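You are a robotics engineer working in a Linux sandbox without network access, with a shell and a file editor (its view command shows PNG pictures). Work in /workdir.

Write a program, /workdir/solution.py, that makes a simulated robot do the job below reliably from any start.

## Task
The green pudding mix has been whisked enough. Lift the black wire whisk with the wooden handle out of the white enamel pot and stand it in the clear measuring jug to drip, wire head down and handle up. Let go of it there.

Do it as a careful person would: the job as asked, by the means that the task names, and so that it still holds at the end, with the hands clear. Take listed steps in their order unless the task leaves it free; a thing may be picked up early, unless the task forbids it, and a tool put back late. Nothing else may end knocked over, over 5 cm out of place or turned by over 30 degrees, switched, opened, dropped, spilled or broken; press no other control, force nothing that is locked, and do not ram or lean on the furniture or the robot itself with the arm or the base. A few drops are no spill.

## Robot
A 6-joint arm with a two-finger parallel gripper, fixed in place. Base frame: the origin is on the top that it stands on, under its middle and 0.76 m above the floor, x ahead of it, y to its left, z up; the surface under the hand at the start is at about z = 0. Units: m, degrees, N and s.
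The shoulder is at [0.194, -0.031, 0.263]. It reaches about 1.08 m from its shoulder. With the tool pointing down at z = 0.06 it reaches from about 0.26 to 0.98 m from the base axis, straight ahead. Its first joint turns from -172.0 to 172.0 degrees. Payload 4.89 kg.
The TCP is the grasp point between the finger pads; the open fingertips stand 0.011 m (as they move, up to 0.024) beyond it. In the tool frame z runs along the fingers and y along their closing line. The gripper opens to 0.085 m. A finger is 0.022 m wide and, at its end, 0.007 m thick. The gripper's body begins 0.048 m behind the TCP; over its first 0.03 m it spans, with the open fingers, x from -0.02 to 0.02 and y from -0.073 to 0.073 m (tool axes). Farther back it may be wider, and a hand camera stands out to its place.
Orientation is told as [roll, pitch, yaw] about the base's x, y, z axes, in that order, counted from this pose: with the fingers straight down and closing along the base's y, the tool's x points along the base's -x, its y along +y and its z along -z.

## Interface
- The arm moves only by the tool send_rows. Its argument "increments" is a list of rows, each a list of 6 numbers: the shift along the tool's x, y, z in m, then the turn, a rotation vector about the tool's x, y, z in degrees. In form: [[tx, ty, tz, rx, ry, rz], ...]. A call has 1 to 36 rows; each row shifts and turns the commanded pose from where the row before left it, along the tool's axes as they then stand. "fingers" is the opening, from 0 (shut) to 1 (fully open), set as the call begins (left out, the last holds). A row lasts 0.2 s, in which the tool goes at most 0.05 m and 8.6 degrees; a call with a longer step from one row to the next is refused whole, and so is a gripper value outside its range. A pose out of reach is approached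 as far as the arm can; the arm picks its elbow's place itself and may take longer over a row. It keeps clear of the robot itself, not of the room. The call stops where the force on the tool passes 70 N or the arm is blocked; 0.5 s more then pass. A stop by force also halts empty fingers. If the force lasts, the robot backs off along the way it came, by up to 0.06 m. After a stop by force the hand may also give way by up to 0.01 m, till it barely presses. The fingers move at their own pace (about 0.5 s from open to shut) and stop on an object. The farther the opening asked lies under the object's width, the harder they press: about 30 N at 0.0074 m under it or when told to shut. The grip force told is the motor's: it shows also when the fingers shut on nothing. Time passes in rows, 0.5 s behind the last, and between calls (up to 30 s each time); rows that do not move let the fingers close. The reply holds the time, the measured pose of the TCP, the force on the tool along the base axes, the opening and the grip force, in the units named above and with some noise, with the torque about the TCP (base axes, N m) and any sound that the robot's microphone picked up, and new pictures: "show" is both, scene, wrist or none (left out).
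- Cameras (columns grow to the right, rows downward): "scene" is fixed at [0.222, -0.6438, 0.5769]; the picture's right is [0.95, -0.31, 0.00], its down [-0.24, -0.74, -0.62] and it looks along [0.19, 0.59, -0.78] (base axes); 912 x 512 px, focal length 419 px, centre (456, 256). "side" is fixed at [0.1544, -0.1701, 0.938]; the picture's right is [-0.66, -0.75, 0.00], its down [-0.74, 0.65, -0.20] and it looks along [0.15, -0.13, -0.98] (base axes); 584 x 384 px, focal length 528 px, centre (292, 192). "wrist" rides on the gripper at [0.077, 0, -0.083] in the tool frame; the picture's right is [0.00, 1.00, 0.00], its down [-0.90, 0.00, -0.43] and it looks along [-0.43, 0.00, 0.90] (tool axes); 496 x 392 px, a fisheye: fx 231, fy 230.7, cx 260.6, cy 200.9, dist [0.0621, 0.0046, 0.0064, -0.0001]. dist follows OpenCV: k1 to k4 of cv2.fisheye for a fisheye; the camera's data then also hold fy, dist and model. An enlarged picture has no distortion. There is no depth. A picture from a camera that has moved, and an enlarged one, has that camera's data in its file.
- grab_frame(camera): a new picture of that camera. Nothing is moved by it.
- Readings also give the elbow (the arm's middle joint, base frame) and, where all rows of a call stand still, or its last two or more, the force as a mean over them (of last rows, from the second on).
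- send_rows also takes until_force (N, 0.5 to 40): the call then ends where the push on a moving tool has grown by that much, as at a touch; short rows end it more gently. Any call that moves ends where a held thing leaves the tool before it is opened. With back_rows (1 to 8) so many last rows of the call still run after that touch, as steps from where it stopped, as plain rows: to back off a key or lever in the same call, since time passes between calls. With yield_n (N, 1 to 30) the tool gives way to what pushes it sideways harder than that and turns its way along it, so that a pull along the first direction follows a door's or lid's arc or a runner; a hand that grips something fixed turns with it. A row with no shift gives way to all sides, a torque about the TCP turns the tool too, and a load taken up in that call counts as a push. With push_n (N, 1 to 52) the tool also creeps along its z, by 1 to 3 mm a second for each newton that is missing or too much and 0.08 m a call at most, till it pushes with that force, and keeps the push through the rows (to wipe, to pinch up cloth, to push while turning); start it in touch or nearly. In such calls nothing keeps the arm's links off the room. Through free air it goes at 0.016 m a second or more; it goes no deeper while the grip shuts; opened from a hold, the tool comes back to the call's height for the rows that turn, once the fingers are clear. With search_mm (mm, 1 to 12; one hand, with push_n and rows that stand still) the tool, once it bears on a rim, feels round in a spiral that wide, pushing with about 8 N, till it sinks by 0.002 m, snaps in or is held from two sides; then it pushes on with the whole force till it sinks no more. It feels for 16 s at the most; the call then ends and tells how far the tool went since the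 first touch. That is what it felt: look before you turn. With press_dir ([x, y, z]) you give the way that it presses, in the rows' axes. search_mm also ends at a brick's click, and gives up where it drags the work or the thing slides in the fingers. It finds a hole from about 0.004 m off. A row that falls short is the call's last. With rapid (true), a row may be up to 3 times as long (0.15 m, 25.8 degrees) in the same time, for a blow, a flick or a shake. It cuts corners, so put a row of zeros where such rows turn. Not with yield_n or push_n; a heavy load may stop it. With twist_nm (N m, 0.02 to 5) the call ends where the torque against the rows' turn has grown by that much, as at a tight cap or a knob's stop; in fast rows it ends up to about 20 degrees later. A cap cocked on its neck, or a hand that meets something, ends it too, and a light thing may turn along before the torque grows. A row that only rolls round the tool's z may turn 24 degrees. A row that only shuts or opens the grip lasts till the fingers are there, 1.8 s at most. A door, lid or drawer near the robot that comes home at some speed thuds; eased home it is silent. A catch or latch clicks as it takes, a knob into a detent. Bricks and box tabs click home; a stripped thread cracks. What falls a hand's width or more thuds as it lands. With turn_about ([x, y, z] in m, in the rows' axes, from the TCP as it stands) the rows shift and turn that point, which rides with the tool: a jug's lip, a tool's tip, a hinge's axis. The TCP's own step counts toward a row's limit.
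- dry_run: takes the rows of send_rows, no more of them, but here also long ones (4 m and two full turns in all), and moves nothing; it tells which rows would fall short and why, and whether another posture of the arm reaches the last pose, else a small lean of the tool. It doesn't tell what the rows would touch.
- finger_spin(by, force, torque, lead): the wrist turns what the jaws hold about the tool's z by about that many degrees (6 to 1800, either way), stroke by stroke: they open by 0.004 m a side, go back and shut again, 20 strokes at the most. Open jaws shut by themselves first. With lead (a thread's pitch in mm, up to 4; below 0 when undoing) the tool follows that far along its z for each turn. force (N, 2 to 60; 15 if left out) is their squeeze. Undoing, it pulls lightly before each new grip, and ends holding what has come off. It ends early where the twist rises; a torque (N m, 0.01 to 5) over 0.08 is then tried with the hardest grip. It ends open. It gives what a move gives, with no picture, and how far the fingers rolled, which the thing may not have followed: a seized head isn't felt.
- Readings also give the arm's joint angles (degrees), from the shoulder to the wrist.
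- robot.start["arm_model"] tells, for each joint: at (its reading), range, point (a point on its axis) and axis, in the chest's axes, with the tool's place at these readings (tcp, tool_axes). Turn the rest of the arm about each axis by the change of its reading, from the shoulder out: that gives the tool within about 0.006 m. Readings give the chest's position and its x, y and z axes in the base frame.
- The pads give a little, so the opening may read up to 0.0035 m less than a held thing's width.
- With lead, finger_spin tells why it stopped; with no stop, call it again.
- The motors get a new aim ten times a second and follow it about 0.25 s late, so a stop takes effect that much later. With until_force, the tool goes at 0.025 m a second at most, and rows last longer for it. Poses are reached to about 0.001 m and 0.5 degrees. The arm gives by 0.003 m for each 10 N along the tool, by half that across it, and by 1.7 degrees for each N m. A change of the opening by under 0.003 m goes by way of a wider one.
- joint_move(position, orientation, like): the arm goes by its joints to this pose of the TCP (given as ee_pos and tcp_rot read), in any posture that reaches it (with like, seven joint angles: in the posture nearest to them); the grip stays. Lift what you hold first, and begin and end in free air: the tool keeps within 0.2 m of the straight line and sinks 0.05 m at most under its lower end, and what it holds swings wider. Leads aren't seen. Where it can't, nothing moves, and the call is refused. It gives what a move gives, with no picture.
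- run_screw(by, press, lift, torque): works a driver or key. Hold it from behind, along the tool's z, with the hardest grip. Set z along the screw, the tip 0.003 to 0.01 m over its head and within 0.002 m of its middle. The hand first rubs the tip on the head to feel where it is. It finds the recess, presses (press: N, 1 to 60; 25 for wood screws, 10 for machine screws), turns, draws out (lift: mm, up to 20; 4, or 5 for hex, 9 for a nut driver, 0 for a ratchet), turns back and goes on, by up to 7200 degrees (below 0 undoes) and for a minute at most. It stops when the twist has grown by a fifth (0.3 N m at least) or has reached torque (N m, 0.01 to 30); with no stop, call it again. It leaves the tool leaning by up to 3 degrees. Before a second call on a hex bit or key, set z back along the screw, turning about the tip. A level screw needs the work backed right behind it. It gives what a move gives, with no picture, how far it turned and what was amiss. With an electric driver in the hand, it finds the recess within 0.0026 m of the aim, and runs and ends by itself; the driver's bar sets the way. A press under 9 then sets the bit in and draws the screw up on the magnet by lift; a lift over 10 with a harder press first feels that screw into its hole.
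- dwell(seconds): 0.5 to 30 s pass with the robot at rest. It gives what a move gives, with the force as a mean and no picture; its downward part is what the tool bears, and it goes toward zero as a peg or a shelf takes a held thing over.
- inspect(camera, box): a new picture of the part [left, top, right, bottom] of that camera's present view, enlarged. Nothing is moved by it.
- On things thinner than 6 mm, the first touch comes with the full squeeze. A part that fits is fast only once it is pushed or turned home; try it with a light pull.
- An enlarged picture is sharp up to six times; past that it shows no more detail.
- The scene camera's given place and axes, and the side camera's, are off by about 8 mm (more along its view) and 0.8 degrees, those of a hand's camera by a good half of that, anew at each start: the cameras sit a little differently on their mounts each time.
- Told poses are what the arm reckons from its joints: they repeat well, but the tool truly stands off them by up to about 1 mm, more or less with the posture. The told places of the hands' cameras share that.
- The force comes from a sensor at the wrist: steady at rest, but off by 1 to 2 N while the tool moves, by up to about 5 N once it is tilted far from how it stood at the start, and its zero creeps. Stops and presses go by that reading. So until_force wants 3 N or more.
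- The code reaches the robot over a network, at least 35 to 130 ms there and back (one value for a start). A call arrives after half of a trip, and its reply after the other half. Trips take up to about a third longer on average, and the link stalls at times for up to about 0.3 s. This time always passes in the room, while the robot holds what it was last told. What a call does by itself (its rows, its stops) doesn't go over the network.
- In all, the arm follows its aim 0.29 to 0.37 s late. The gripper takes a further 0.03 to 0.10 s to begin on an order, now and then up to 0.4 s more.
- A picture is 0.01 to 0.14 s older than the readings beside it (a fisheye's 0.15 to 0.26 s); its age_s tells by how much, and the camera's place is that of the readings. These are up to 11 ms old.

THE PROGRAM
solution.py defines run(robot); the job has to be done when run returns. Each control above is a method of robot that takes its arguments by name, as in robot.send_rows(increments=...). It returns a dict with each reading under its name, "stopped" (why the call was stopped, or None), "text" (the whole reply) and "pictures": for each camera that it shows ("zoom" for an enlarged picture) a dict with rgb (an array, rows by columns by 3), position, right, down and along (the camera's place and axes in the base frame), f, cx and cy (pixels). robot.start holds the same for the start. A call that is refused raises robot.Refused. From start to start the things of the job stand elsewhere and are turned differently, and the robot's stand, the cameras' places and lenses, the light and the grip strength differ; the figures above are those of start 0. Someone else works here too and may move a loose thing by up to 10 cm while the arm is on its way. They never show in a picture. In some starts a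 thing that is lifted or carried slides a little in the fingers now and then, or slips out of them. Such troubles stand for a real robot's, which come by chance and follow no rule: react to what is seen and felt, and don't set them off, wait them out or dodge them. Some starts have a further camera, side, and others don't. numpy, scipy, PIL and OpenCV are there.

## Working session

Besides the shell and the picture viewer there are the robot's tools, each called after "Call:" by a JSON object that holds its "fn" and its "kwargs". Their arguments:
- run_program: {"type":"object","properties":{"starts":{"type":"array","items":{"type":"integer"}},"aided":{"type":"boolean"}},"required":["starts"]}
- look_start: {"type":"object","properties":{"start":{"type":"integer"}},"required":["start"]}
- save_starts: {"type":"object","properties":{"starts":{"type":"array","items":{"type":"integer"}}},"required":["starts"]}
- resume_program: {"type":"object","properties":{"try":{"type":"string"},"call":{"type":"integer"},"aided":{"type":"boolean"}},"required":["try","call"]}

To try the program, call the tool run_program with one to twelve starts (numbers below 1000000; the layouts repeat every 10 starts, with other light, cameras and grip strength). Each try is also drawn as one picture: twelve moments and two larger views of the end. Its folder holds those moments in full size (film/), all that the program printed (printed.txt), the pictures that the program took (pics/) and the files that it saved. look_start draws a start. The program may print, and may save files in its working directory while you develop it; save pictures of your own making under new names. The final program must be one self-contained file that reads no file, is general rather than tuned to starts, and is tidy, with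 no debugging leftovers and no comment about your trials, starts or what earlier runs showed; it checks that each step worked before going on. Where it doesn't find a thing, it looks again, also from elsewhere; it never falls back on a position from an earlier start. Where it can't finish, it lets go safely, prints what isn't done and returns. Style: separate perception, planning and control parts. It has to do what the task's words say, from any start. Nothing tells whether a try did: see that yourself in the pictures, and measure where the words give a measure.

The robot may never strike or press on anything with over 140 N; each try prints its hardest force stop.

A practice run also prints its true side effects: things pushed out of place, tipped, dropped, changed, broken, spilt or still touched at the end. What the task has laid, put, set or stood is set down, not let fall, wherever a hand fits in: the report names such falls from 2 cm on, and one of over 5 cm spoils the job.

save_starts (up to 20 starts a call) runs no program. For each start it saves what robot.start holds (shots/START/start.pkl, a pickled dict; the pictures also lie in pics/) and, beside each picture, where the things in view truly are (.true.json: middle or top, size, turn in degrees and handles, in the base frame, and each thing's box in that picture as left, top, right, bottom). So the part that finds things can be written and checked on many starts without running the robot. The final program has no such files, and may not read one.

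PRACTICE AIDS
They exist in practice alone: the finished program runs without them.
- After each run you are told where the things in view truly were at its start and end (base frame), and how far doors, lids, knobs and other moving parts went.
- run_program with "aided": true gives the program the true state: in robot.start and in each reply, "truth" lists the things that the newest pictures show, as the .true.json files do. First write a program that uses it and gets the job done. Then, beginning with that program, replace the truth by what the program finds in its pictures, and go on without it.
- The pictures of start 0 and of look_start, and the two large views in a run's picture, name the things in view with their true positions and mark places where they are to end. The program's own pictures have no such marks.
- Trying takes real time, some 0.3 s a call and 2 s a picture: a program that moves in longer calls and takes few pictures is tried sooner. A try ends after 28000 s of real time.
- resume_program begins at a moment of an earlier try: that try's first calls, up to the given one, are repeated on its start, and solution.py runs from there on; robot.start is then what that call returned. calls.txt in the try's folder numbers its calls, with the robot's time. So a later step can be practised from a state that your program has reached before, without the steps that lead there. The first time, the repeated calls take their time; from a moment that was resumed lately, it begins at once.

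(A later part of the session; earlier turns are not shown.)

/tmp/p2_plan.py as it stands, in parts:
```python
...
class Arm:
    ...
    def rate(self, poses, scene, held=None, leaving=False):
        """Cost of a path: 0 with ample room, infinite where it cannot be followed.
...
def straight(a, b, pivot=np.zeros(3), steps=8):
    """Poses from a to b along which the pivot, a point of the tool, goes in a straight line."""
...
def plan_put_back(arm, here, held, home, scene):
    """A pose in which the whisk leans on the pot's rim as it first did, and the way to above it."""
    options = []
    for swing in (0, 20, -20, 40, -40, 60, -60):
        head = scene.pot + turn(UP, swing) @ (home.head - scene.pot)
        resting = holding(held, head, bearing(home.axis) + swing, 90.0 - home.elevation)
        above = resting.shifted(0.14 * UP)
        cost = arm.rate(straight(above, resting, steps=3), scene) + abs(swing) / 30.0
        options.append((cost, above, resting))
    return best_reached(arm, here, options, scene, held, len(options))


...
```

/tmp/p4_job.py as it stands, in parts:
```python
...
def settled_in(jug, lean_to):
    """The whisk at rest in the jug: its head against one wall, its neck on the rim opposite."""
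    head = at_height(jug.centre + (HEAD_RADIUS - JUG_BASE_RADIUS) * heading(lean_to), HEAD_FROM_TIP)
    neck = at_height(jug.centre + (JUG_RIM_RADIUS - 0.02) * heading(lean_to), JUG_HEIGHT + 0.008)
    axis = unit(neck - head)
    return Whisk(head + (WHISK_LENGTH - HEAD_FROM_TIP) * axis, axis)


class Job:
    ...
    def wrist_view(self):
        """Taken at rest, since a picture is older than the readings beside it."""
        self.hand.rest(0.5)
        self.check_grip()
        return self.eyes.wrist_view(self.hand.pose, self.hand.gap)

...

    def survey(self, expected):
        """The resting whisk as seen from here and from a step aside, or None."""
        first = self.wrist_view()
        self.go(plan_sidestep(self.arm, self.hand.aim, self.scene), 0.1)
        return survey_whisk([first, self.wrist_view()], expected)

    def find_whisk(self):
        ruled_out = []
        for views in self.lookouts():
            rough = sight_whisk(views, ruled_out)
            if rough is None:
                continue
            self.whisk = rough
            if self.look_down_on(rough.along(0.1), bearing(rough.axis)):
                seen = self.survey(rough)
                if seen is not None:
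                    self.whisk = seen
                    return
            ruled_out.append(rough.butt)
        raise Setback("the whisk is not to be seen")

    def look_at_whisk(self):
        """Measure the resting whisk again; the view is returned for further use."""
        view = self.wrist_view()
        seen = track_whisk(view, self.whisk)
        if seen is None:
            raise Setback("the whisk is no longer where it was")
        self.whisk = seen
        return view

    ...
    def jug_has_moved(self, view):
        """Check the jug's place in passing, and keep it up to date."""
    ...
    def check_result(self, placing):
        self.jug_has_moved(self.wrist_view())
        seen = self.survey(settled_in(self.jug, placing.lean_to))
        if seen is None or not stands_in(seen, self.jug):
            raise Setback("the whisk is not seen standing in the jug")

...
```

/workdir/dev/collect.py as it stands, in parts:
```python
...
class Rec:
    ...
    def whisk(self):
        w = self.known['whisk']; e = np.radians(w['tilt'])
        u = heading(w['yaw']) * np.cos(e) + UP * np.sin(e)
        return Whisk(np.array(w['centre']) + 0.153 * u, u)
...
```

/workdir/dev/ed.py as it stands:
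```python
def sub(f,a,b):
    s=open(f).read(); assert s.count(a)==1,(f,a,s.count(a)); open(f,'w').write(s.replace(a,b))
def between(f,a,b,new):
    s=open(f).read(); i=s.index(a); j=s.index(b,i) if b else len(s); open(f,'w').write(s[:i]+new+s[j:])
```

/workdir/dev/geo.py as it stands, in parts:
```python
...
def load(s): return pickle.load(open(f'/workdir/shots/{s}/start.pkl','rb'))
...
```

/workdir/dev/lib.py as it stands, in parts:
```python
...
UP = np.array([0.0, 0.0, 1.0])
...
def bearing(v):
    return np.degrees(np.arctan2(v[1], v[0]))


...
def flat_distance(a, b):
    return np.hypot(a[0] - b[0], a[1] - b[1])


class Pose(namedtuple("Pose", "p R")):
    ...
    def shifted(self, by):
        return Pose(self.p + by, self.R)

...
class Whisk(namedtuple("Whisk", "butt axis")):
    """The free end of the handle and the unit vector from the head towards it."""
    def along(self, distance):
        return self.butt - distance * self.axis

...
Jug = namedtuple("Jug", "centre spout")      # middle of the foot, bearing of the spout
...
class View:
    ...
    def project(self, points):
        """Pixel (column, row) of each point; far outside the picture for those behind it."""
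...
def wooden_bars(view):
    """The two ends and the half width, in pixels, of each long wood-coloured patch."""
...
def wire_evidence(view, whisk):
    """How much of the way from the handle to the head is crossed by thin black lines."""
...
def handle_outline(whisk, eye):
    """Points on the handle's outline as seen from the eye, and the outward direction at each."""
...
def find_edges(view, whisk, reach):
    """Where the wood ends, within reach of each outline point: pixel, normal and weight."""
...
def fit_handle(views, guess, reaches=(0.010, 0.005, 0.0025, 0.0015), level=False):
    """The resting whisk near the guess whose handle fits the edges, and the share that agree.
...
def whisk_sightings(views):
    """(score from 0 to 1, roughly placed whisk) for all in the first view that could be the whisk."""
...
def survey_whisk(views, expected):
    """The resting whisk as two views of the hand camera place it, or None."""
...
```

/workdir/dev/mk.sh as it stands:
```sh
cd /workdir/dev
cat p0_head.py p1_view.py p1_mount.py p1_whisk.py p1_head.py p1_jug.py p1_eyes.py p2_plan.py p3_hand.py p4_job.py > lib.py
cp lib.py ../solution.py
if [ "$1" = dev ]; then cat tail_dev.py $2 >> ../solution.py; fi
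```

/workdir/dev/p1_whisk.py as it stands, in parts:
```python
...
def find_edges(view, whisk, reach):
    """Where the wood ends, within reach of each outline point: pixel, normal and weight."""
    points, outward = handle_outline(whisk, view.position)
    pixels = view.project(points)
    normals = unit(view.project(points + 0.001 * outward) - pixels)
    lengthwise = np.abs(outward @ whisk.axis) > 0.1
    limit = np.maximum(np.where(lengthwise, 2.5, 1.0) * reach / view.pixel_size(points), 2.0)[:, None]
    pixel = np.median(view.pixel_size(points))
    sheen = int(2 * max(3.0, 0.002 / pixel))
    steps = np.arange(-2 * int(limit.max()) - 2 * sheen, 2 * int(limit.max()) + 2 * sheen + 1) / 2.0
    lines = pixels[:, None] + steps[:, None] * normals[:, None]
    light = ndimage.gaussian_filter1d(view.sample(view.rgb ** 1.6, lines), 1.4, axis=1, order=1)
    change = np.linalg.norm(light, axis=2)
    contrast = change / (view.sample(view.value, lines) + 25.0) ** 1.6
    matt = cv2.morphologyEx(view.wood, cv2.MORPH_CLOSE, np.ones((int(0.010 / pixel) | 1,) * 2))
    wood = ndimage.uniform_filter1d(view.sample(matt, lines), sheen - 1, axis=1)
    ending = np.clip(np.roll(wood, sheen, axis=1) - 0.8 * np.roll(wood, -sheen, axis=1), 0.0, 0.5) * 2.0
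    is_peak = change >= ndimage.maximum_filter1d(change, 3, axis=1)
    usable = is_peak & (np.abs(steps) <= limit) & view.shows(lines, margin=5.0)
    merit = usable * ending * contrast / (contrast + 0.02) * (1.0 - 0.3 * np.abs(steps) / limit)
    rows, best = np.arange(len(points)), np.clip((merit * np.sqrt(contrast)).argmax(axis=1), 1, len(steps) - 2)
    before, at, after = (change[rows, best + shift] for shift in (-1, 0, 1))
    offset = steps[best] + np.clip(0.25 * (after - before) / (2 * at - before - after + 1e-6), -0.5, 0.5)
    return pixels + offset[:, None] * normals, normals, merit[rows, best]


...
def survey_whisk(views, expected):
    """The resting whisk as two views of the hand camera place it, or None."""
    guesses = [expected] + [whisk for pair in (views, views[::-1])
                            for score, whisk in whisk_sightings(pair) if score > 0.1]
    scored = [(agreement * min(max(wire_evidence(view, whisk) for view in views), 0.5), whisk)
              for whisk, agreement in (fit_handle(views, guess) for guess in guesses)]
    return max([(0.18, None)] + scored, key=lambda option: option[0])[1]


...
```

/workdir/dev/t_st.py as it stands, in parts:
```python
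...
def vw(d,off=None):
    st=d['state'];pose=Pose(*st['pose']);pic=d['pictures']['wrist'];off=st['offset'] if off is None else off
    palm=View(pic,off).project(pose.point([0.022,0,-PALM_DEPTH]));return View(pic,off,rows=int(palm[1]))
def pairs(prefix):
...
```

```bash
cd /workdir/dev; paste o1.txt o2.txt | sed 's/np.float64//g' | cut -c1-200
```

```text
017_start203 -53.9 52 [  7.5 -17.3 -10.6] 0.67	017_start203 -54.1 52 [  7.5 -17.5  -9.7] 0.68
017_start203 -56.8 52 [ 12.3 -13.   13. ] 0.56	017_start203 -56.9 52 [ 12.1 -13.2  13.6] 0.56
017_start203 -54.8 52 [  6.5 -17.7  -7.1] 0.71	017_start203 -54.8 52 [  6.5 -17.7  -7.1] 0.72
017_start203 -56.2 52 [ 11.4 -12.5   8.1] 0.49	017_start203 -56.2 52 [ 11.4 -12.5   8.4] 0.48
017_start203 -53.9 52 [  6.5 -17.6  -9.8] 0.67	017_start203 -53.9 52 [  6.6 -17.6  -9.7] 0.67
017_start203 -56.7 52 [ 11.8 -13.3  14.3] 0.51	017_start203 -56.7 52 [ 11.8 -13.3  14.3] 0.51
017_start208 -44.5 44 [-11.3  -7.4  -0.1] 0.67	017_start208 -44.2 44 [-11.1  -7.2  -0.7] 0.69
017_start311 -4.6 23 [-1.4 -2.2 -6. ] 0.72	017_start311 -4.6 23 [-1.4 -2.2 -6.1] 0.72
017_start311 24.5 28 [ 0.6 -0.3 -1.5] 0.92	017_start311 24.4 28 [ 0.6 -0.3 -1.5] 0.93
017_start311 24.4 28 [ 0.4 -0.1 -3.3] 0.97	017_start311 24.4 28 [ 0.4 -0.1 -3.2] 0.97
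017_start322 -8.8 145 [-7.2 -2.8 15.2] 0.63	017_start322 -9.4 145 [-7.4 -3.  15.5] 0.65
017_start322 26.6 137 [-0.1  1.5 -0.6] 0.90	017_start322 26.5 137 [-0.1  1.5 -0.6] 0.94
017_start322 58.1 110 [ 0.   1.3 -0.8] 0.81	017_start322 58.1 110 [ 0.   1.3 -0.8] 0.82
017_start330 -5.5 4 [-9.3  9.9  2.8] 0.47	017_start330 -4.6 4 [-3.6 -0.4 -1.8] 0.60
017_start330 -12.0 4 [-9.   8.8 19.6] 0.43	017_start330 -12.5 4 [-9.5  9.6 20.9] 0.38
017_start330 -3.8 4 [-8.2 11.   1.3] 0.43	017_start330 -3.7 4 [-8.2 11.1  1.4] 0.43
017_start330 -4.6 4 [-10.1   9.7 -71.7] 0.63	017_start330 -4.6 4 [-10.1   9.7 -71.2] 0.65
017_start330 -6.3 4 [-8.9  9.7  4.8] 0.46	017_start330 -4.6 4 [-10.8   9.9 -75.7] 0.68
017_start330 -13.0 4 [-2.8 -3.6 20.4] 0.57	017_start330 -13.4 4 [-2.9 -3.7 21.4] 0.58
017_start330 -11.2 4 [-9.5  8.9 17.8] 0.43	017_start330 -13.0 4 [-3.9 -1.7 20.9] 0.57
017_start330 -4.1 4 [-8.6 10.6  1.5] 0.47	017_start330 -5.1 4 [-9.5 11.4 -1.1] 0.46
017_start330 -3.9 4 [-8.2 10.7  1.5] 0.45	017_start330 -3.9 4 [-8.2 10.7  1.5] 0.45
017_start349 57.8 93 [ 1.5  2.5 -2.1] 0.93	017_start349 57.8 93 [ 1.5  2.5 -2.1] 0.94
017_start357 26.7 33 [-0.8 -0.1 -2.5] 0.94	017_start357 26.7 33 [-0.8 -0.1 -2.4] 0.94
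017_start363 -45.8 38 [  7.2 -14.7   0.1] 0.52	017_start363 -45.9 38 [  7.4 -15.1  -0.8] 0.55
nominal 20 [-0.9 -0.5 -0.2 -2.5  9.3] [0.4 1.6 1.2 0.8 0.4] [1.6 3.5 2.6 4.7 9.8] 8.425925925925926	nominal 20 [-0.9 -0.5 -0.2 -2.5  9.4] [0.4 1.6 1.2 0.8 0.3] [1.6 3.5 2.6 4.7 9.8] 8.88888888888889
((0.26), '017_start330/58_app', (13.2))	((0.28), '017_start330/51_app', (12.6))
((0.28), '017_start330/51_app', (13.0))	((0.28), '017_start330/58_app', (12.5))
((0.3), '017_start330/21_app', (17.1))	((0.3), '017_start330/28_app', (12.9))
((0.33), '017_start330/28_app', (15.2))	((0.59), '017_start330/44_app', (0.8))
((0.33), '017_start330/44_app', (14.3))	((0.61), '017_start363/18_app', (10.8))
((0.57), '017_start363/21_pic', (10.4))	((0.61), '017_start363/21_pic', (10.5))
((0.61), '017_start208/17_pic', (9.9))	((0.63), '017_start208/17_pic', (10.0))
((0.63), '017_start311/17_app', (1.0))	((0.65), '017_start330/21_app', (0.8))
((0.65), '017_start322/08_pic', (2.3))	((0.67), '017_start322/08_pic', (2.0))
((0.65), '017_start363/18_app', (19.0))	((0.69), '017_start311/17_app', (1.1))
((0.7), '017_start311/18_pic', (0.9))	((0.7), '016_start11/11_pick', (1.8))
((0.71), '016_start12/11_pick', (1.3))	((0.72), '017_start311/18_pic', (0.9))
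median 0.87 err [ 2.2  5.1 13.2 19. ] neg [1.3 2.  2.2 2.2 2.4]	median 0.85 err [ 2.1  3.3 10.8 12.9] neg [2.  2.  2.  2.2 3.3]
```

```bash
cd /workdir/dev; cat > t_st6.py <<'E'
from t_st import *
ims=[]
for i,(name,views,rough,t) in enumerate(pairs(sys.argv[1])):
    if str(i) not in sys.argv[2]: continue
    guesses = [rough] + [whisk for pair in (views, views[::-1]) for score, whisk in whisk_sightings(pair) if score > 0.1]
    for g in guesses:
        w,a=fit_handle(views,g); print(i,'guess %.1f'%g.elevation,1e3*(g.along(.15)-t['centre']),'-> %.1f'%w.elevation,1e3*(w.along(.15)-t['centre']),'%.2f'%a,['%.2f'%wire_evidence(v,w) for v in views])
    for v in views: print([(e.round(),round(h,1)) for e,h in wooden_bars(v)][:3])
    w=survey_whisk(views,rough)
    for v in views:
        c=v.project(w.along(0.06)); S=5; x0,y0=int(c[0]-35),int(c[1]-65)
        im=cv2.resize(v.rgb[y0:y0+130,x0:x0+70].astype(np.uint8),None,fx=S,fy=S,interpolation=cv2.INTER_CUBIC)
        e,n,wt=find_edges(v,w,0.0015)
        for p in v.project(handle_outline(w,v.position)[0]): cv2.circle(im,tuple(((p-[x0,y0])*S).astype(int).tolist()),1,(0,0,255),-1)
        for p,k in zip(e,wt): cv2.circle(im,tuple(((p-[x0,y0])*S).astype(int).tolist()),2 if k>.15 else 0,(255,0,0),-1)
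        ims.append(im)
cv2.imwrite('v.png',np.hstack(ims)[...,::-1])
E
python3 t_st6.py 017_start330 23
```

```text
2 guess -5.5 [-9.3  9.9  2.8] -> -12.5 [-9.5  9.6 20.9] 0.39 ['0.47', '0.54']
2 guess -5.1 [ -7.6   9.8 -10.5] -> -5.7 [-13.8  18.3   1. ] 0.29 ['0.51', '0.45']
2 guess -21.7 [-3.4  4.5 40.6] -> -14.1 [-15.8  16.3  22. ] 0.31 ['0.50', '0.46']
[(array([[322., 107.],
       [316., 176.]]), np.float32(7.1)), (array([[331., 108.],
       [330., 117.]]), np.float32(3.4)), (array([[254., 154.],
       [241., 161.]]), np.float32(2.7))]
[(array([[262.,  95.],
       [262., 166.]]), np.float32(6.5)), (array([[178., 150.],
       [179., 169.]]), np.float32(2.7)), (array([[198., 160.],
       [183., 171.]]), np.float32(3.3))]
3 guess -5.1 [-6.1 10.  -6.7] -> -4.6 [-13.2  16.8  -3.7] 0.39 ['0.47', '0.52']
3 guess -5.3 [-0.5  6.6  0.6] -> -3.7 [-8.2 11.1  1.4] 0.43 ['0.54', '0.48']
3 guess -5.2 [-0.6  4.1 -6.1] -> -4.6 [ -0.6  -3.1 -14.6] 0.36 ['0.54', '0.46']
[(array([[262.,  95.],
       [262., 166.]]), np.float32(6.5)), (array([[178., 150.],
       [179., 169.]]), np.float32(2.7)), (array([[198., 160.],
       [183., 171.]]), np.float32(3.3))]
[(array([[221.,  96.],
       [223., 166.]]), np.float32(7.1)), (array([[146., 152.],
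       [147., 169.]]), np.float32(2.5)), (array([[164., 162.],
       [151., 172.]]), np.float32(2.8))]
```

View /workdir/dev/v.png

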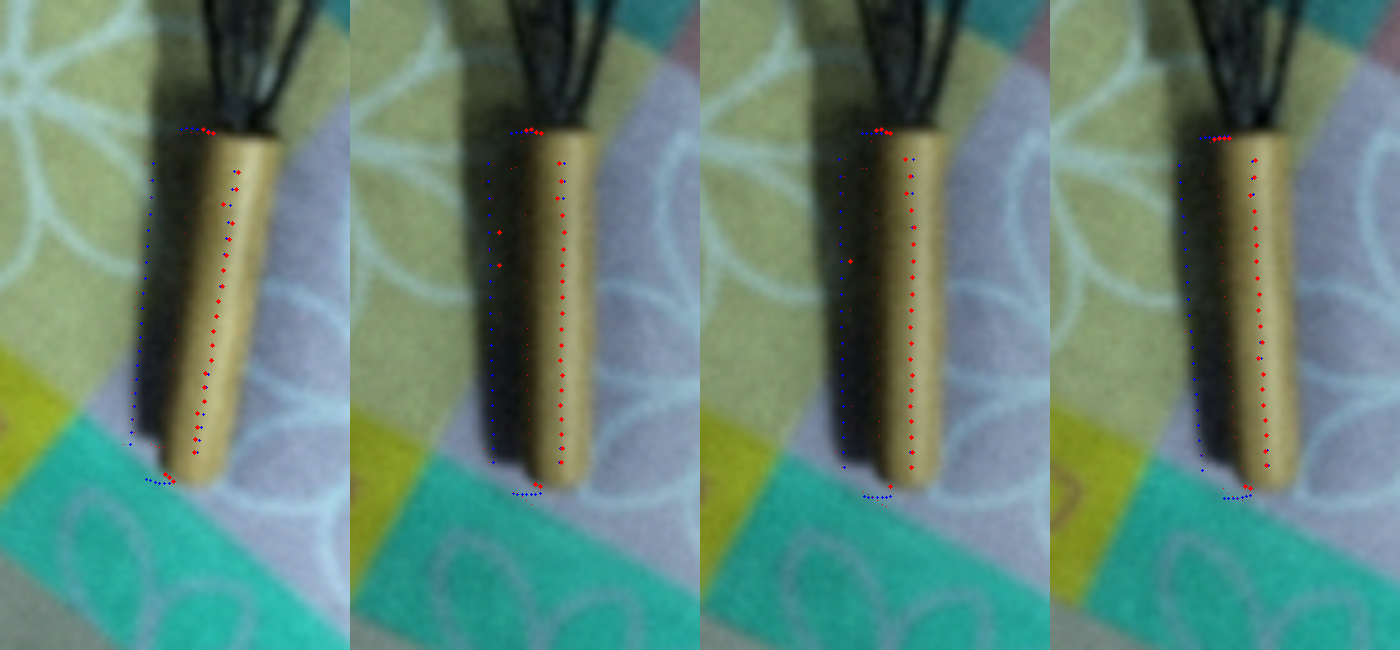

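```bash
cd /workdir/dev; cat > e4.py <<'E'
from ed import *
sub('p1_whisk.py','np.roll(wood, sheen, axis=1) - 0.8 * np.roll','np.roll(wood, sheen, axis=1) - 0.97 * np.roll')
E
python3 e4.py; sh mk.sh dev; python3 t_st5.py > o1.txt; paste o2.txt o1.txt | sed 's/np.float64//g' | cut -c1-220
```

```text
017_start203 -54.1 52 [  7.5 -17.5  -9.7] 0.68	017_start203 -54.0 52 [  7.6 -17.5 -10.5] 0.65
017_start203 -56.9 52 [ 12.1 -13.2  13.6] 0.56	017_start203 -56.9 52 [ 12.  -13.1  13.3] 0.54
017_start203 -54.8 52 [  6.5 -17.7  -7.1] 0.72	017_start203 -54.7 52 [  6.5 -17.7  -7.3] 0.71
017_start203 -56.2 52 [ 11.4 -12.5   8.4] 0.48	017_start203 -56.1 52 [ 11.4 -12.4   8.2] 0.46
017_start203 -53.9 52 [  6.6 -17.6  -9.7] 0.67	017_start203 -53.9 52 [  6.5 -17.6  -9.7] 0.68
017_start203 -56.7 52 [ 11.8 -13.3  14.3] 0.51	017_start203 -56.7 52 [ 11.5 -13.5  14.2] 0.52
017_start208 -44.2 44 [-11.1  -7.2  -0.7] 0.69	017_start208 -38.4 44 [-1.2 -0.6 -3.3] 0.75
017_start311 -4.6 23 [-1.4 -2.2 -6.1] 0.72	017_start311 -4.6 23 [-1.3 -2.3 -6. ] 0.72
017_start311 24.4 28 [ 0.6 -0.3 -1.5] 0.93	017_start311 24.4 28 [ 0.6 -0.3 -1.5] 0.93
017_start311 24.4 28 [ 0.4 -0.1 -3.2] 0.97	017_start311 24.4 28 [ 0.4 -0.1 -3.3] 0.97
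017_start322 -9.4 145 [-7.4 -3.  15.5] 0.65	017_start322 -9.7 145 [-7.5 -3.  14.5] 0.62
017_start322 26.5 137 [-0.1  1.5 -0.6] 0.94	017_start322 26.5 137 [-0.1  1.5 -0.5] 0.89
017_start322 58.1 110 [ 0.   1.3 -0.8] 0.82	017_start322 58.1 110 [ 0.1  1.3 -0.8] 0.82
017_start330 -4.6 4 [-3.6 -0.4 -1.8] 0.60	017_start330 -8.4 4 [-2.6 -3.2  8. ] 0.45
017_start330 -12.5 4 [-9.5  9.6 20.9] 0.38	017_start330 -13.3 4 [-3.5 -1.6 22.7] 0.57
017_start330 -3.7 4 [-8.2 11.1  1.4] 0.43	017_start330 -4.6 4 [ -4.3   4.  -36. ] 0.51
017_start330 -4.6 4 [-10.1   9.7 -71.2] 0.65	017_start330 -4.6 4 [-10.1   9.7 -71.1] 0.61
017_start330 -4.6 4 [-10.8   9.9 -75.7] 0.68	017_start330 -4.6 4 [-10.7   9.8 -74.9] 0.63
017_start330 -13.4 4 [-2.9 -3.7 21.4] 0.58	017_start330 -13.4 4 [-2.9 -3.7 21.3] 0.58
017_start330 -13.0 4 [-3.9 -1.7 20.9] 0.57	017_start330 -13.1 4 [-3.9 -1.8 20.9] 0.56
017_start330 -5.1 4 [-9.5 11.4 -1.1] 0.46	017_start330 -4.6 4 [ -8.7  10.6 -29.2] 0.48
017_start330 -3.9 4 [-8.2 10.7  1.5] 0.45	017_start330 -4.6 4 [ -8.6  10.5 -33.6] 0.46
017_start349 57.8 93 [ 1.5  2.5 -2.1] 0.94	017_start349 57.8 93 [ 1.5  2.5 -2. ] 0.93
017_start357 26.7 33 [-0.8 -0.1 -2.4] 0.94	017_start357 26.7 33 [-0.8 -0.1 -2.5] 0.93
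017_start363 -45.9 38 [  7.4 -15.1  -0.8] 0.55	017_start363 -45.8 38 [  7.3 -15.1  -1.1] 0.54
nominal 20 [-0.9 -0.5 -0.2 -2.5  9.4] [0.4 1.6 1.2 0.8 0.3] [1.6 3.5 2.6 4.7 9.8] 8.88888888888889	nominal 20 [-0.9 -0.5 -0.2 -2.5  9.3] [0.4 1.6 1.2 0.7 0.4] [1.7 3.5 2.6 4.7 9.8] 8.333333333333334
((0.28), '017_start330/51_app', (12.6))	((0.46), '017_start330/58_app', (0.4))
((0.28), '017_start330/58_app', (12.5))	((0.54), '017_start330/28_app', (0.2))
((0.3), '017_start330/28_app', (12.9))	((0.56), '017_start330/44_app', (0.8))
((0.59), '017_start330/44_app', (0.8))	((0.57), '017_start330/51_app', (5.3))
((0.61), '017_start363/18_app', (10.8))	((0.59), '017_start322/08_pic', (2.0))
((0.61), '017_start363/21_pic', (10.5))	((0.61), '017_start208/17_pic', (5.0))
((0.63), '017_start208/17_pic', (10.0))	((0.62), '016_start11/11_pick', (1.8))
((0.65), '017_start330/21_app', (0.8))	((0.65), '017_start330/21_app', (0.8))
((0.67), '017_start322/08_pic', (2.0))	((0.65), '017_start363/21_pic', (10.4))
((0.69), '017_start311/17_app', (1.1))	((0.67), '017_start322/07_app', (1.8))
((0.7), '016_start11/11_pick', (1.8))	((0.69), '016_start11/10_appr', (1.5))
((0.72), '017_start311/18_pic', (0.9))	((0.69), '017_start311/17_app', (1.1))
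median 0.85 err [ 2.1  3.3 10.8 12.9] neg [2.  2.  2.  2.2 3.3]	median 0.81 err [ 2.   3.3  5.  19.8] neg [1.7 2.  2.  2.2 2.6]
```

```bash
cd /workdir/dev; cat > e5.py <<'E'
from ed import *
sub('p1_whisk.py','''              for whisk, agreement in (fit_handle(views, guess) for guess in guesses)]
''','''              for whisk, agreement in (fit_handle(views, guess) for guess in guesses) if whisk.hovering > -0.025]
''')
sub('p2_plan.py','''        cost = arm.rate(straight(above, resting, steps=3), scene) + abs(swing) / 30.0
''','''        cost = arm.rate([above, resting.shifted(0.02 * UP)], scene) + abs(swing) / 30.0
''')
sub('p4_job.py','''        self.jug_has_moved(self.wrist_view())
        seen = self.survey(settled_in(self.jug, placing.lean_to))''','''        view = self.wrist_view()
        self.jug_has_moved(view)
        seen = self.survey(view, settled_in(self.jug, placing.lean_to))''')
sub('p4_job.py','''    def survey(self, expected):
        """The resting whisk as seen from here and from a step aside, or None."""
        first = self.wrist_view()
''','''    def survey(self, view, expected):
        """The resting whisk as the view from here and one from a step aside show it, or None."""
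''')
sub('p4_job.py','survey_whisk([first, self','survey_whisk([view, self')
sub('p4_job.py','self.survey(rough)','self.survey(self.wrist_view(), rough)')
E
python3 e5.py; sh mk.sh dev x_drop.py;  cat > t_st7.py <<'E'
from t_st import *
for r in sorted(glob.glob('/workdir/runs/01[5-9]*')):
    fs=sorted(glob.glob(r+'/*check_result_wrist.pkl'))
    if len(fs)<2: continue
    a,b=[pickle.load(open(f,'rb')) for f in fs[-2:]]
    views=[vw(a),vw(b)]; jug=Jug(*a['state']['jug']); W=Whisk(*a['state']['whisk'])
    w=survey_whisk(views,settled_in(jug,bearing(W.axis))); t=b['known']['whisk']
    print(r[-12:],w and ('%.1f'%w.elevation,1e3*(w.along(.15)-t['centre']),'hov %.0f'%(1e3*w.hovering),'%.2f'%fit_handle(views,w,(0.0015,),True)[1],['%.2f'%wire_evidence(v,w) for v in views],'%.3f'%flat_distance(w.head,jug.centre)))
E
python3 t_st7.py
```

```text
s/015_start0 ('62.6', array([-3.5, -0.3, -4.4]), 'hov -4', '0.90', ['0.75', '0.83'], '0.005')
s/015_start1 ('62.9', array([ 0.9, -3.1, -5.7]), 'hov -5', '0.84', ['0.85', '0.81'], '0.002')
s/015_start2 ('61.3', array([-2.5, -2.9, -2.6]), 'hov -2', '0.90', ['0.89', '0.87'], '0.007')
s/015_start3 ('57.4', array([-2.6,  0.6, -2.4]), 'hov -1', '0.61', ['0.82', '0.78'], '0.016')
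s/015_start4 ('62.1', array([-0.1,  2.2, -5. ]), 'hov -4', '0.81', ['0.74', '0.72'], '0.007')
s/015_start5 ('62.3', array([-1.2,  1.6, -4.2]), 'hov -4', '0.69', ['0.85', '0.87'], '0.005')
s/015_start6 ('61.1', array([-1.8,  0.1, -4.7]), 'hov -3', '0.91', ['0.84', '0.88'], '0.006')
s/015_start7 ('62.2', array([-1.4,  4. , -4.1]), 'hov -4', '0.73', ['0.79', '0.74'], '0.006')
s/015_start8 ('58.6', array([-2.5, -0.2, -2.7]), 'hov -5', '0.81', ['0.83', '0.83'], '0.014')
s/015_start9 ('60.6', array([-0.7, -0.3, -4. ]), 'hov -1', '0.87', ['0.83', '0.80'], '0.008')
/016_start10 ('61.2', array([ 0.9,  1. , -2.2]), 'hov -0', '0.88', ['0.85', '0.82'], '0.008')
/016_start11 ('63.1', array([-0.9, -2.3, -2.9]), 'hov -4', '0.85', ['0.86', '0.84'], '0.003')
/016_start12 ('62.3', array([-0.3, -1.4, -1.4]), 'hov -0', '0.81', ['0.87', '0.87'], '0.005')
/016_start13 ('56.9', array([-2.3,  1.3, -1.8]), 'hov 2', '0.74', ['0.84', '0.81'], '0.015')
/016_start14 ('60.7', array([ 0.4, -0.9, -4.4]), 'hov -3', '0.84', ['0.77', '0.74'], '0.007')
/016_start15 ('60.8', array([ 1.3,  1.7, -3.9]), 'hov -3', '0.89', ['0.68', '0.72'], '0.008')
/016_start16 ('62.4', array([-4.6, -0.7, -4.5]), 'hov -4', '0.78', ['0.81', '0.82'], '0.004')
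/016_start18 ('67.8', array([-1.3, -0.4, -2.5]), 'hov -1', '0.78', ['0.86', '0.82'], '0.004')
/016_start19 ('61.2', array([-0.2, -1. , -4.5]), 'hov -3', '0.81', ['0.78', '0.74'], '0.006')
s/016_start7 ('58.5', array([ 1.7,  2.9, -4.2]), 'hov -4', '0.89', ['0.74', '0.74'], '0.012')
017_start311 ('61.6', array([-1. , -0.7, -1.4]), 'hov -1', '0.81', ['0.79', '0.84'], '0.007')
017_start322 ('59.2', array([-1.7,  1.8, -0.8]), 'hov -5', '0.94', ['0.85', '0.88'], '0.011')
017_start357 ('60.7', array([-1.8,  1.2, -3.4]), 'hov -3', '0.93', ['0.77', '0.81'], '0.007')
```

```bash
cd /workdir; grep -v "^  move" runs/017_start322/dev.log | tail -16 | cut -c1-200
```

```text
30 held_whisk 0.8s ([-17.2, 0.3, -31.4], 'slant 30.0', 'tip', [133.6, -2.4, 230.3], ('elev 89.6', [-0.2, 1.2, -3.0]))
30 locate_jug 0.1s ([0.262, 0.299], [-3.4, -1.5])
31 fit_load 0.8s clarity 0.20
31 held_whisk 0.8s ([-17.0, 0.1, -31.4], 'slant 29.9', 'tip', [133.6, -2.4, 230.3], ('elev 89.6', [0.0, 1.5, -2.9]))
31 locate_jug 0.1s ([0.264, 0.301], [-1.4, 0.5])
32 fit_load 0.9s clarity 0.20
32 held_whisk 0.9s ([-16.6, 0.5, -32.8], 'slant 29.7', 'tip', [133.1, -1.7, 229.5], ('elev 89.6', [0.6, 1.5, -2.4]))
32 locate_jug 0.1s ([0.264, 0.301], [-1.4, 0.5])
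33 locate_jug 0.1s ([0.264, 0.299], [-1.4, -1.5])
35 survey_whisk 1.1s (('elev -59.9', [24.9, -83.9, 151.5], ([0.277, 0.262, 0.133], -74.0, 110)), 'agree 0.95')
PRINT Setback: the whisk is not seen standing in the jug.
38 sight_whisk 0.4s ('elev 52.5', [-1.8, -0.0, -5.3], ([0.277, 0.262, 0.133], -74.0, 110))
40 survey_whisk 1.2s (('elev 58.1', [0.0, 1.3, -0.8], ([0.277, 0.262, 0.133], -74.0, 110)), 'agree 0.81')
40 sight_jug 2.3s ([0.264, 0.294], [-0.9, -7.0])
41 locate_jug 0.1s ([0.267, 0.3], [1.6, -0.5])
PRINT Done: the whisk stands in the jug, head down, and the hand is clear.
```

Call:
{"fn": "run_program", "kwargs": {"starts": [363,208,330,304,415,456,561,572], "aided": true}}

```text
start 363: the program ran to its end; ended at 196 s after 119 calls; force stops 0; side effects: none; picture: runs/018_start363/film.png
truly, at the start (base frame, m): whisk middle [0.448, 0.013, 0.083], turned -67.0 degrees; jug top [0.577, -0.215, 0.004], turned -131.0 degrees; measuring jug middle [0.567, -0.226, 0.073], turned -131.0 degrees; lid middle [0.849, -0.205, 0.194], turned -70.0 degrees; enamel pot middle [0.399, 0.068, 0.046], turned -45.0 degrees; spoon middle [0.25, -0.044, 0.009], turned -42.0 degrees; kitchen scale middle [0.69, -0.35, 0.009], turned -45.0 degrees; dial middle [0.817, -0.06, 0.048], turned to 0.0 degrees (shut 0.0, open 355.0); coconut milk bottle middle [0.849, -0.205, 0.099], turned -70.0 degrees; kitchen timer middle [0.817, -0.06, 0.017], turned -45.0 degrees; red pudding cup middle [0.679, 0.13, 0.023], turned -11.0 degrees; lid middle [0.859, 0.089, 0.201], turned -45.0 degrees; kitchen scale tare button middle [0.668, -0.449, 0.019], slid to -0.0 (shut 0.0, open 0.002)
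truly, at the end (base frame, m): whisk middle [0.585, -0.253, 0.136], turned -79.0 degrees; jug top [0.578, -0.215, 0.004], turned -130.0 degrees; measuring jug middle [0.569, -0.226, 0.073], turned -130.0 degrees; lid middle [0.849, -0.205, 0.194], turned -70.0 degrees
truly, parts that move: dial turns from 0 (shut) to 355 (open) degrees: 0 at the start, 0 to 0 on the way, 0 at the end; kitchen scale tare button slides from 0 (shut) to 2 (open) mm: -0 at the start, -0 to -0 on the way, -0 at the end
Setback: the whisk is not in the fingers.
Setback: the grip did not suit the jug, so the whisk is back in the pot.
Done: the whisk stands in the jug, head down, and the hand is clear.

start 208: the program ran to its end; ended at 192 s after 113 calls; force stops 0; side effects: none; picture: runs/018_start208/film.png
truly, at the start (base frame, m): whisk middle [0.499, 0.279, 0.083], turned -157.0 degrees; jug top [0.296, 0.133, 0.004], turned -126.0 degrees; measuring jug middle [0.287, 0.121, 0.073], turned -126.0 degrees; enamel pot middle [0.554, 0.328, 0.046], turned -135.0 degrees; red pudding cup middle [0.625, -0.184, 0.023], turned -101.0 degrees; orange pudding cup middle [0.694, -0.12, 0.023], turned -118.0 degrees; yellow pudding cup middle [0.758, -0.051, 0.023], turned -135.0 degrees; lid middle [0.29, -0.353, 0.194], turned -160.0 degrees; lid middle [0.583, -0.364, 0.201], turned -135.0 degrees
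truly, at the end (base frame, m): whisk middle [0.283, 0.096, 0.133], turned -102.0 degrees; jug top [0.295, 0.133, 0.004], turned -126.0 degrees; measuring jug middle [0.287, 0.121, 0.073], turned -126.0 degrees
Setback: the whisk is not in the fingers.
Setback: the grip did not suit the jug, so the whisk is back in the pot.
Done: the whisk stands in the jug, head down, and the hand is clear.

start 330: the program ran to its end; ended at 211 s after 130 calls; force stops 0; side effects: none; picture: runs/018_start330/film.png
truly, at the start (base frame, m): whisk middle [0.326, -0.075, 0.083], turned -112.0 degrees; jug top [0.242, -0.437, 0.004], turned -94.0 degrees; lid middle [0.6, -0.085, 0.087], turned -78.0 degrees; agar box flap middle [0.565, 0.06, 0.075], turned to -0.0 degrees (shut 0.0, open 150.0); pandan essence bottle middle [0.6, -0.085, 0.045], turned -78.0 degrees; agar box flap middle [0.706, -0.09, 0.092], turned to 110.0 degrees (shut 0.0, open 150.0); box of agar powder middle [0.568, 0.06, 0.038], turned -90.0 degrees; yellow pudding cup middle [0.572, -0.2, 0.023], turned -90.0 degrees; lid middle [0.685, 0.0, 0.064], turned -90.0 degrees; enamel pot middle [0.33, -0.001, 0.046], turned -90.0 degrees; lid middle [0.665, 0.11, 0.119], turned -90.0 degrees; empty agar box middle [0.685, -0.09, 0.038], turned -90.0 degrees; salt jar middle [0.685, 0.0, 0.034], turned -90.0 degrees; orange pudding cup middle [0.576, -0.294, 0.023], turned -73.0 degrees; sugar jar middle [0.665, 0.11, 0.062], turned -90.0 degrees; blue pudding cup middle [0.676, -0.22, 0.023], turned -39.0 degrees
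truly, at the end (base frame, m): whisk middle [0.212, -0.461, 0.141], turned -138.0 degrees; jug top [0.242, -0.436, 0.004], turned -94.0 degrees; measuring jug middle [0.241, -0.451, 0.073], turned -94.0 degrees
truly, parts that move: agar box flap turns from 0 (shut) to 150 (open) degrees: -0 at the start, -0 to -0 on the way, -0 at the end; agar box flap turns from 0 (shut) to 150 (open) degrees: 110 at the start, 110 to 110 on the way, 110 at the end; agar box flap turns from 0 (shut) to 150 (open) degrees: -0 at the start, -0 to -0 on the way, -0 at the end; kitchen scale tare button slides from 0 (shut) to 2 (open) mm: -0 at the start, -0 to -0 on the way, -0 at the end; dial turns from 0 (shut) to 355 (open) degrees: 0 at the start, 0 to 0 on the way, 0 at the end
Setback: the whisk is not in the fingers.
Setback: the grip did not suit the jug, so the whisk is back in the pot.
Done: the whisk stands in the jug, head down, and the hand is clear.

start 304: the program ran to its end; ended at 150 s after 88 calls; force stops 0; side effects: none; picture: runs/018_start304/film.png
truly, at the start (base frame, m): whisk middle [0.199, -0.579, 0.083], turned 113.0 degrees; jug top [0.079, -0.286, 0.004], turned -8.0 degrees; lid middle [0.011, -0.859, 0.087], turned 147.0 degrees; agar box flap middle [-0.068, -0.931, 0.092], turned to 110.0 degrees (shut 0.0, open 150.0); yellow pudding cup middle [-0.051, -0.758, 0.023], turned 135.0 degrees; blue pudding cup middle [-0.139, -0.817, 0.023], turned -174.0 degrees; orange pudding cup middle [-0.12, -0.694, 0.023], turned 152.0 degrees; white pudding cup middle [-0.202, -0.748, 0.023], turned -157.0 degrees; pandan essence bottle middle [0.011, -0.859, 0.045], turned 147.0 degrees; empty agar box middle [-0.053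, -0.916, 0.038], turned 135.0 degrees; red pudding cup middle [-0.184, -0.625, 0.023], turned 169.0 degrees; lid middle [0.011, -0.979, 0.064], turned 135.0 degrees; purple pudding cup middle [-0.272, -0.684, 0.023], turned -140.0 degrees; salt jar middle [0.011, -0.979, 0.034], turned 135.0 degrees; agar box flap middle [0.138, -0.937, 0.075], turned to -0.0 degrees (shut 0.0, open 150.0); long life milk carton middle [-0.364, -0.583, 0.102], turned 135.0 degrees
truly, at the end (base frame, m): whisk middle [0.081, -0.247, 0.14], turned 89.0 degrees; jug top [0.079, -0.286, 0.004], turned -8.0 degrees; measuring jug middle [0.094, -0.288, 0.073], turned -8.0 degrees
truly, parts that move: agar box flap turns from 0 (shut) to 150 (open) degrees: 110 at the start, 110 to 110 on the way, 110 at the end; agar box flap turns from 0 (shut) to 150 (open) degrees: -0 at the start, -0 to -0 on the way, -0 at the end; kitchen scale tare button slides from 0 (shut) to 2 (open) mm: -0 at the start, -0 to -0 on the way, -0 at the end
Setback: the whisk is not in the fingers.
Done: the whisk stands in the jug, head down, and the hand is clear.

start 415: the program ran to its end; ended at 232 s after 133 calls; force stops 0; side effects: whisk was dropped, not set down; picture: runs/018_start415/film.png
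truly, at the start (base frame, m): whisk middle [0.234, -0.695, 0.083], turned 113.0 degrees; jug top [0.129, -0.337, 0.004], turned -130.0 degrees; measuring jug middle [0.12, -0.348, 0.073], turned -130.0 degrees; spoon middle [0.433, -0.638, 0.009], turned 138.0 degrees
truly, at the end (base frame, m): whisk middle [0.242, -0.69, 0.078], turned 115.0 degrees; jug top [0.129, -0.337, 0.004], turned -130.0 degrees; measuring jug middle [0.12, -0.348, 0.073], turned -130.0 degrees; enamel pot middle [0.284, -0.75, 0.046], turned 135.0 degrees; spoon middle [0.433, -0.638, 0.009], turned 138.0 degrees; lid middle [0.011, -0.859, 0.087], turned 147.0 degrees; yellow pudding cup middle [-0.081, -0.754, 0.023], turned 136.0 degrees; orange pudding cup middle [-0.127, -0.691, 0.023], turned 143.0 degrees
truly, parts that move: agar box flap turns from 0 (shut) to 150 (open) degrees: -0 at the start, -0 to 110 on the way, -0 at the end; agar box flap turns from 0 (shut) to 150 (open) degrees: -0 at the start, -0 to -0 on the way, -0 at the end; agar box flap turns from 0 (shut) to 150 (open) degrees: 110 at the start, 110 to 110 on the way, 110 at the end
Setback: the whisk is not in the fingers.
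Setback: the grip did not suit the jug, so the whisk is back in the pot.
Setback: the hand was stopped on its way.
Setback: the hand was stopped on its way.
Setback: the hand was stopped on its way.
Setback: the hand was stopped on its way.
Setback: the hand was stopped on its way.
Not done: the whisk has not been stood in the jug.

start 456: the program ran to its end; ended at 226 s after 136 calls; force stops 0; side effects: none; picture: runs/018_start456/film.png
truly, at the start (base frame, m): whisk middle [0.672, 0.211, 0.083], turned -157.0 degrees; jug top [0.43, 0.007, 0.004], turned 145.0 degrees; spoon middle [0.614, 0.41, 0.009], turned -132.0 degrees; measuring jug middle [0.418, 0.015, 0.073], turned 145.0 degrees
truly, at the end (base frame, m): whisk middle [0.397, -0.014, 0.141], turned -150.0 degrees; jug top [0.43, 0.007, 0.004], turned 145.0 degrees; measuring jug middle [0.418, 0.016, 0.073], turned 145.0 degrees; lid middle [0.29, -0.353, 0.194], turned -160.0 degrees
truly, parts that move: agar box flap turns from 0 (shut) to 150 (open) degrees: -0 at the start, -0 to -0 on the way, -0 at the end; dial turns from 0 (shut) to 355 (open) degrees: 0 at the start, 0 to 0 on the way, 0 at the end; agar box flap turns from 0 (shut) to 150 (open) degrees: -0 at the start, -0 to -0 on the way, -0 at the end; agar box flap turns from 0 (shut) to 150 (open) degrees: 110 at the start, 110 to 110 on the way, 110 at the end
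Setback: the whisk is not in the fingers.
Setback: the grip did not suit the jug, so the whisk is back in the pot.
Setback: the whisk is not seen standing in the jug.
Done: the whisk stands in the jug, head down, and the hand is clear.

start 561: the program ran to its end; ended at 361 s after 182 calls; force stops 0; side effects: none; picture: runs/018_start561/film.png
truly, at the start (base frame, m): whisk middle [0.532, 0.245, 0.083], turned -157.0 degrees; jug top [0.281, 0.285, 0.004], turned -135.0 degrees; enamel pot middle [0.588, 0.295, 0.046], turned -135.0 degrees; spoon middle [0.475, 0.444, 0.009], turned -132.0 degrees; measuring jug middle [0.27, 0.275, 0.073], turned -135.0 degrees
truly, at the end (base frame, m): whisk middle [0.284, 0.247, 0.136], turned -85.0 degrees; jug top [0.281, 0.285, 0.004], turned -135.0 degrees; measuring jug middle [0.27, 0.275, 0.073], turned -135.0 degrees; enamel pot middle [0.588, 0.295, 0.046], turned -135.0 degrees
truly, parts that move: dial turns from 0 (shut) to 355 (open) degrees: 0 at the start, 0 to 0 on the way, 0 at the end; agar box flap turns from 0 (shut) to 150 (open) degrees: -0 at the start, -0 to -0 on the way, -0 at the end
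Setback: the whisk is not in the fingers.
Setback: the grip did not suit the jug, so the whisk is back in the pot.
Setback: the grip did not suit the jug, so the whisk is back in the pot.
Setback: the grip did not suit the jug, so the whisk is back in the pot.
Done: the whisk stands in the jug, head down, and the hand is clear.

start 572: the program ran to its end; ended at 92 s after 53 calls; force stops 0; side effects: none; picture: runs/018_start572/film.png
truly, at the start (base frame, m): whisk middle [0.517, 0.261, 0.083], turned -157.0 degrees; jug top [0.265, 0.301, 0.004], turned -135.0 degrees; enamel pot middle [0.572, 0.311, 0.046], turned -135.0 degrees; lid middle [0.859, 0.011, 0.087], turned -123.0 degrees; yellow pudding cup middle [0.758, -0.051, 0.023], turned -135.0 degrees; orange pudding cup middle [0.694, -0.12, 0.023], turned -118.0 degrees; pandan essence bottle middle [0.859, 0.011, 0.045], turned -123.0 degrees; agar box flap middle [0.937, 0.138, 0.075], turned to -0.0 degrees (shut 0.0, open 150.0); red pudding cup middle [0.625, -0.184, 0.023], turned -101.0 degrees; box of agar powder middle [0.939, 0.136, 0.038], turned -135.0 degrees; blue pudding cup middle [0.817, -0.138, 0.023], turned -84.0 degrees; agar box flap middle [0.931, -0.068, 0.092], turned to 110.0 degrees (shut 0.0, open 150.0); empty agar box middle [0.916, -0.053, 0.038], turned -135.0 degrees; white pudding cup middle [0.748, -0.202, 0.023], turned -67.0 degrees; lid middle [0.979, 0.011, 0.064], turned -135.0 degrees; salt jar middle [0.979, 0.011, 0.034], turned -135.0 degrees
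truly, at the end (base frame, m): whisk middle [0.233, 0.322, 0.133], turned 152.0 degrees; jug top [0.265, 0.301, 0.004], turned -135.0 degrees; measuring jug middle [0.255, 0.29, 0.073], turned -135.0 degrees; spoon middle [0.46, 0.46, 0.009], turned -132.0 degrees
truly, parts that move: agar box flap turns from 0 (shut) to 150 (open) degrees: -0 at the start, -0 to -0 on the way, -0 at the end; agar box flap turns from 0 (shut) to 150 (open) degrees: 110 at the start, 110 to 110 on the way, 110 at the end
Setback: the whisk is not in the fingers.
Done: the whisk stands in the jug, head down, and the hand is clear.
```

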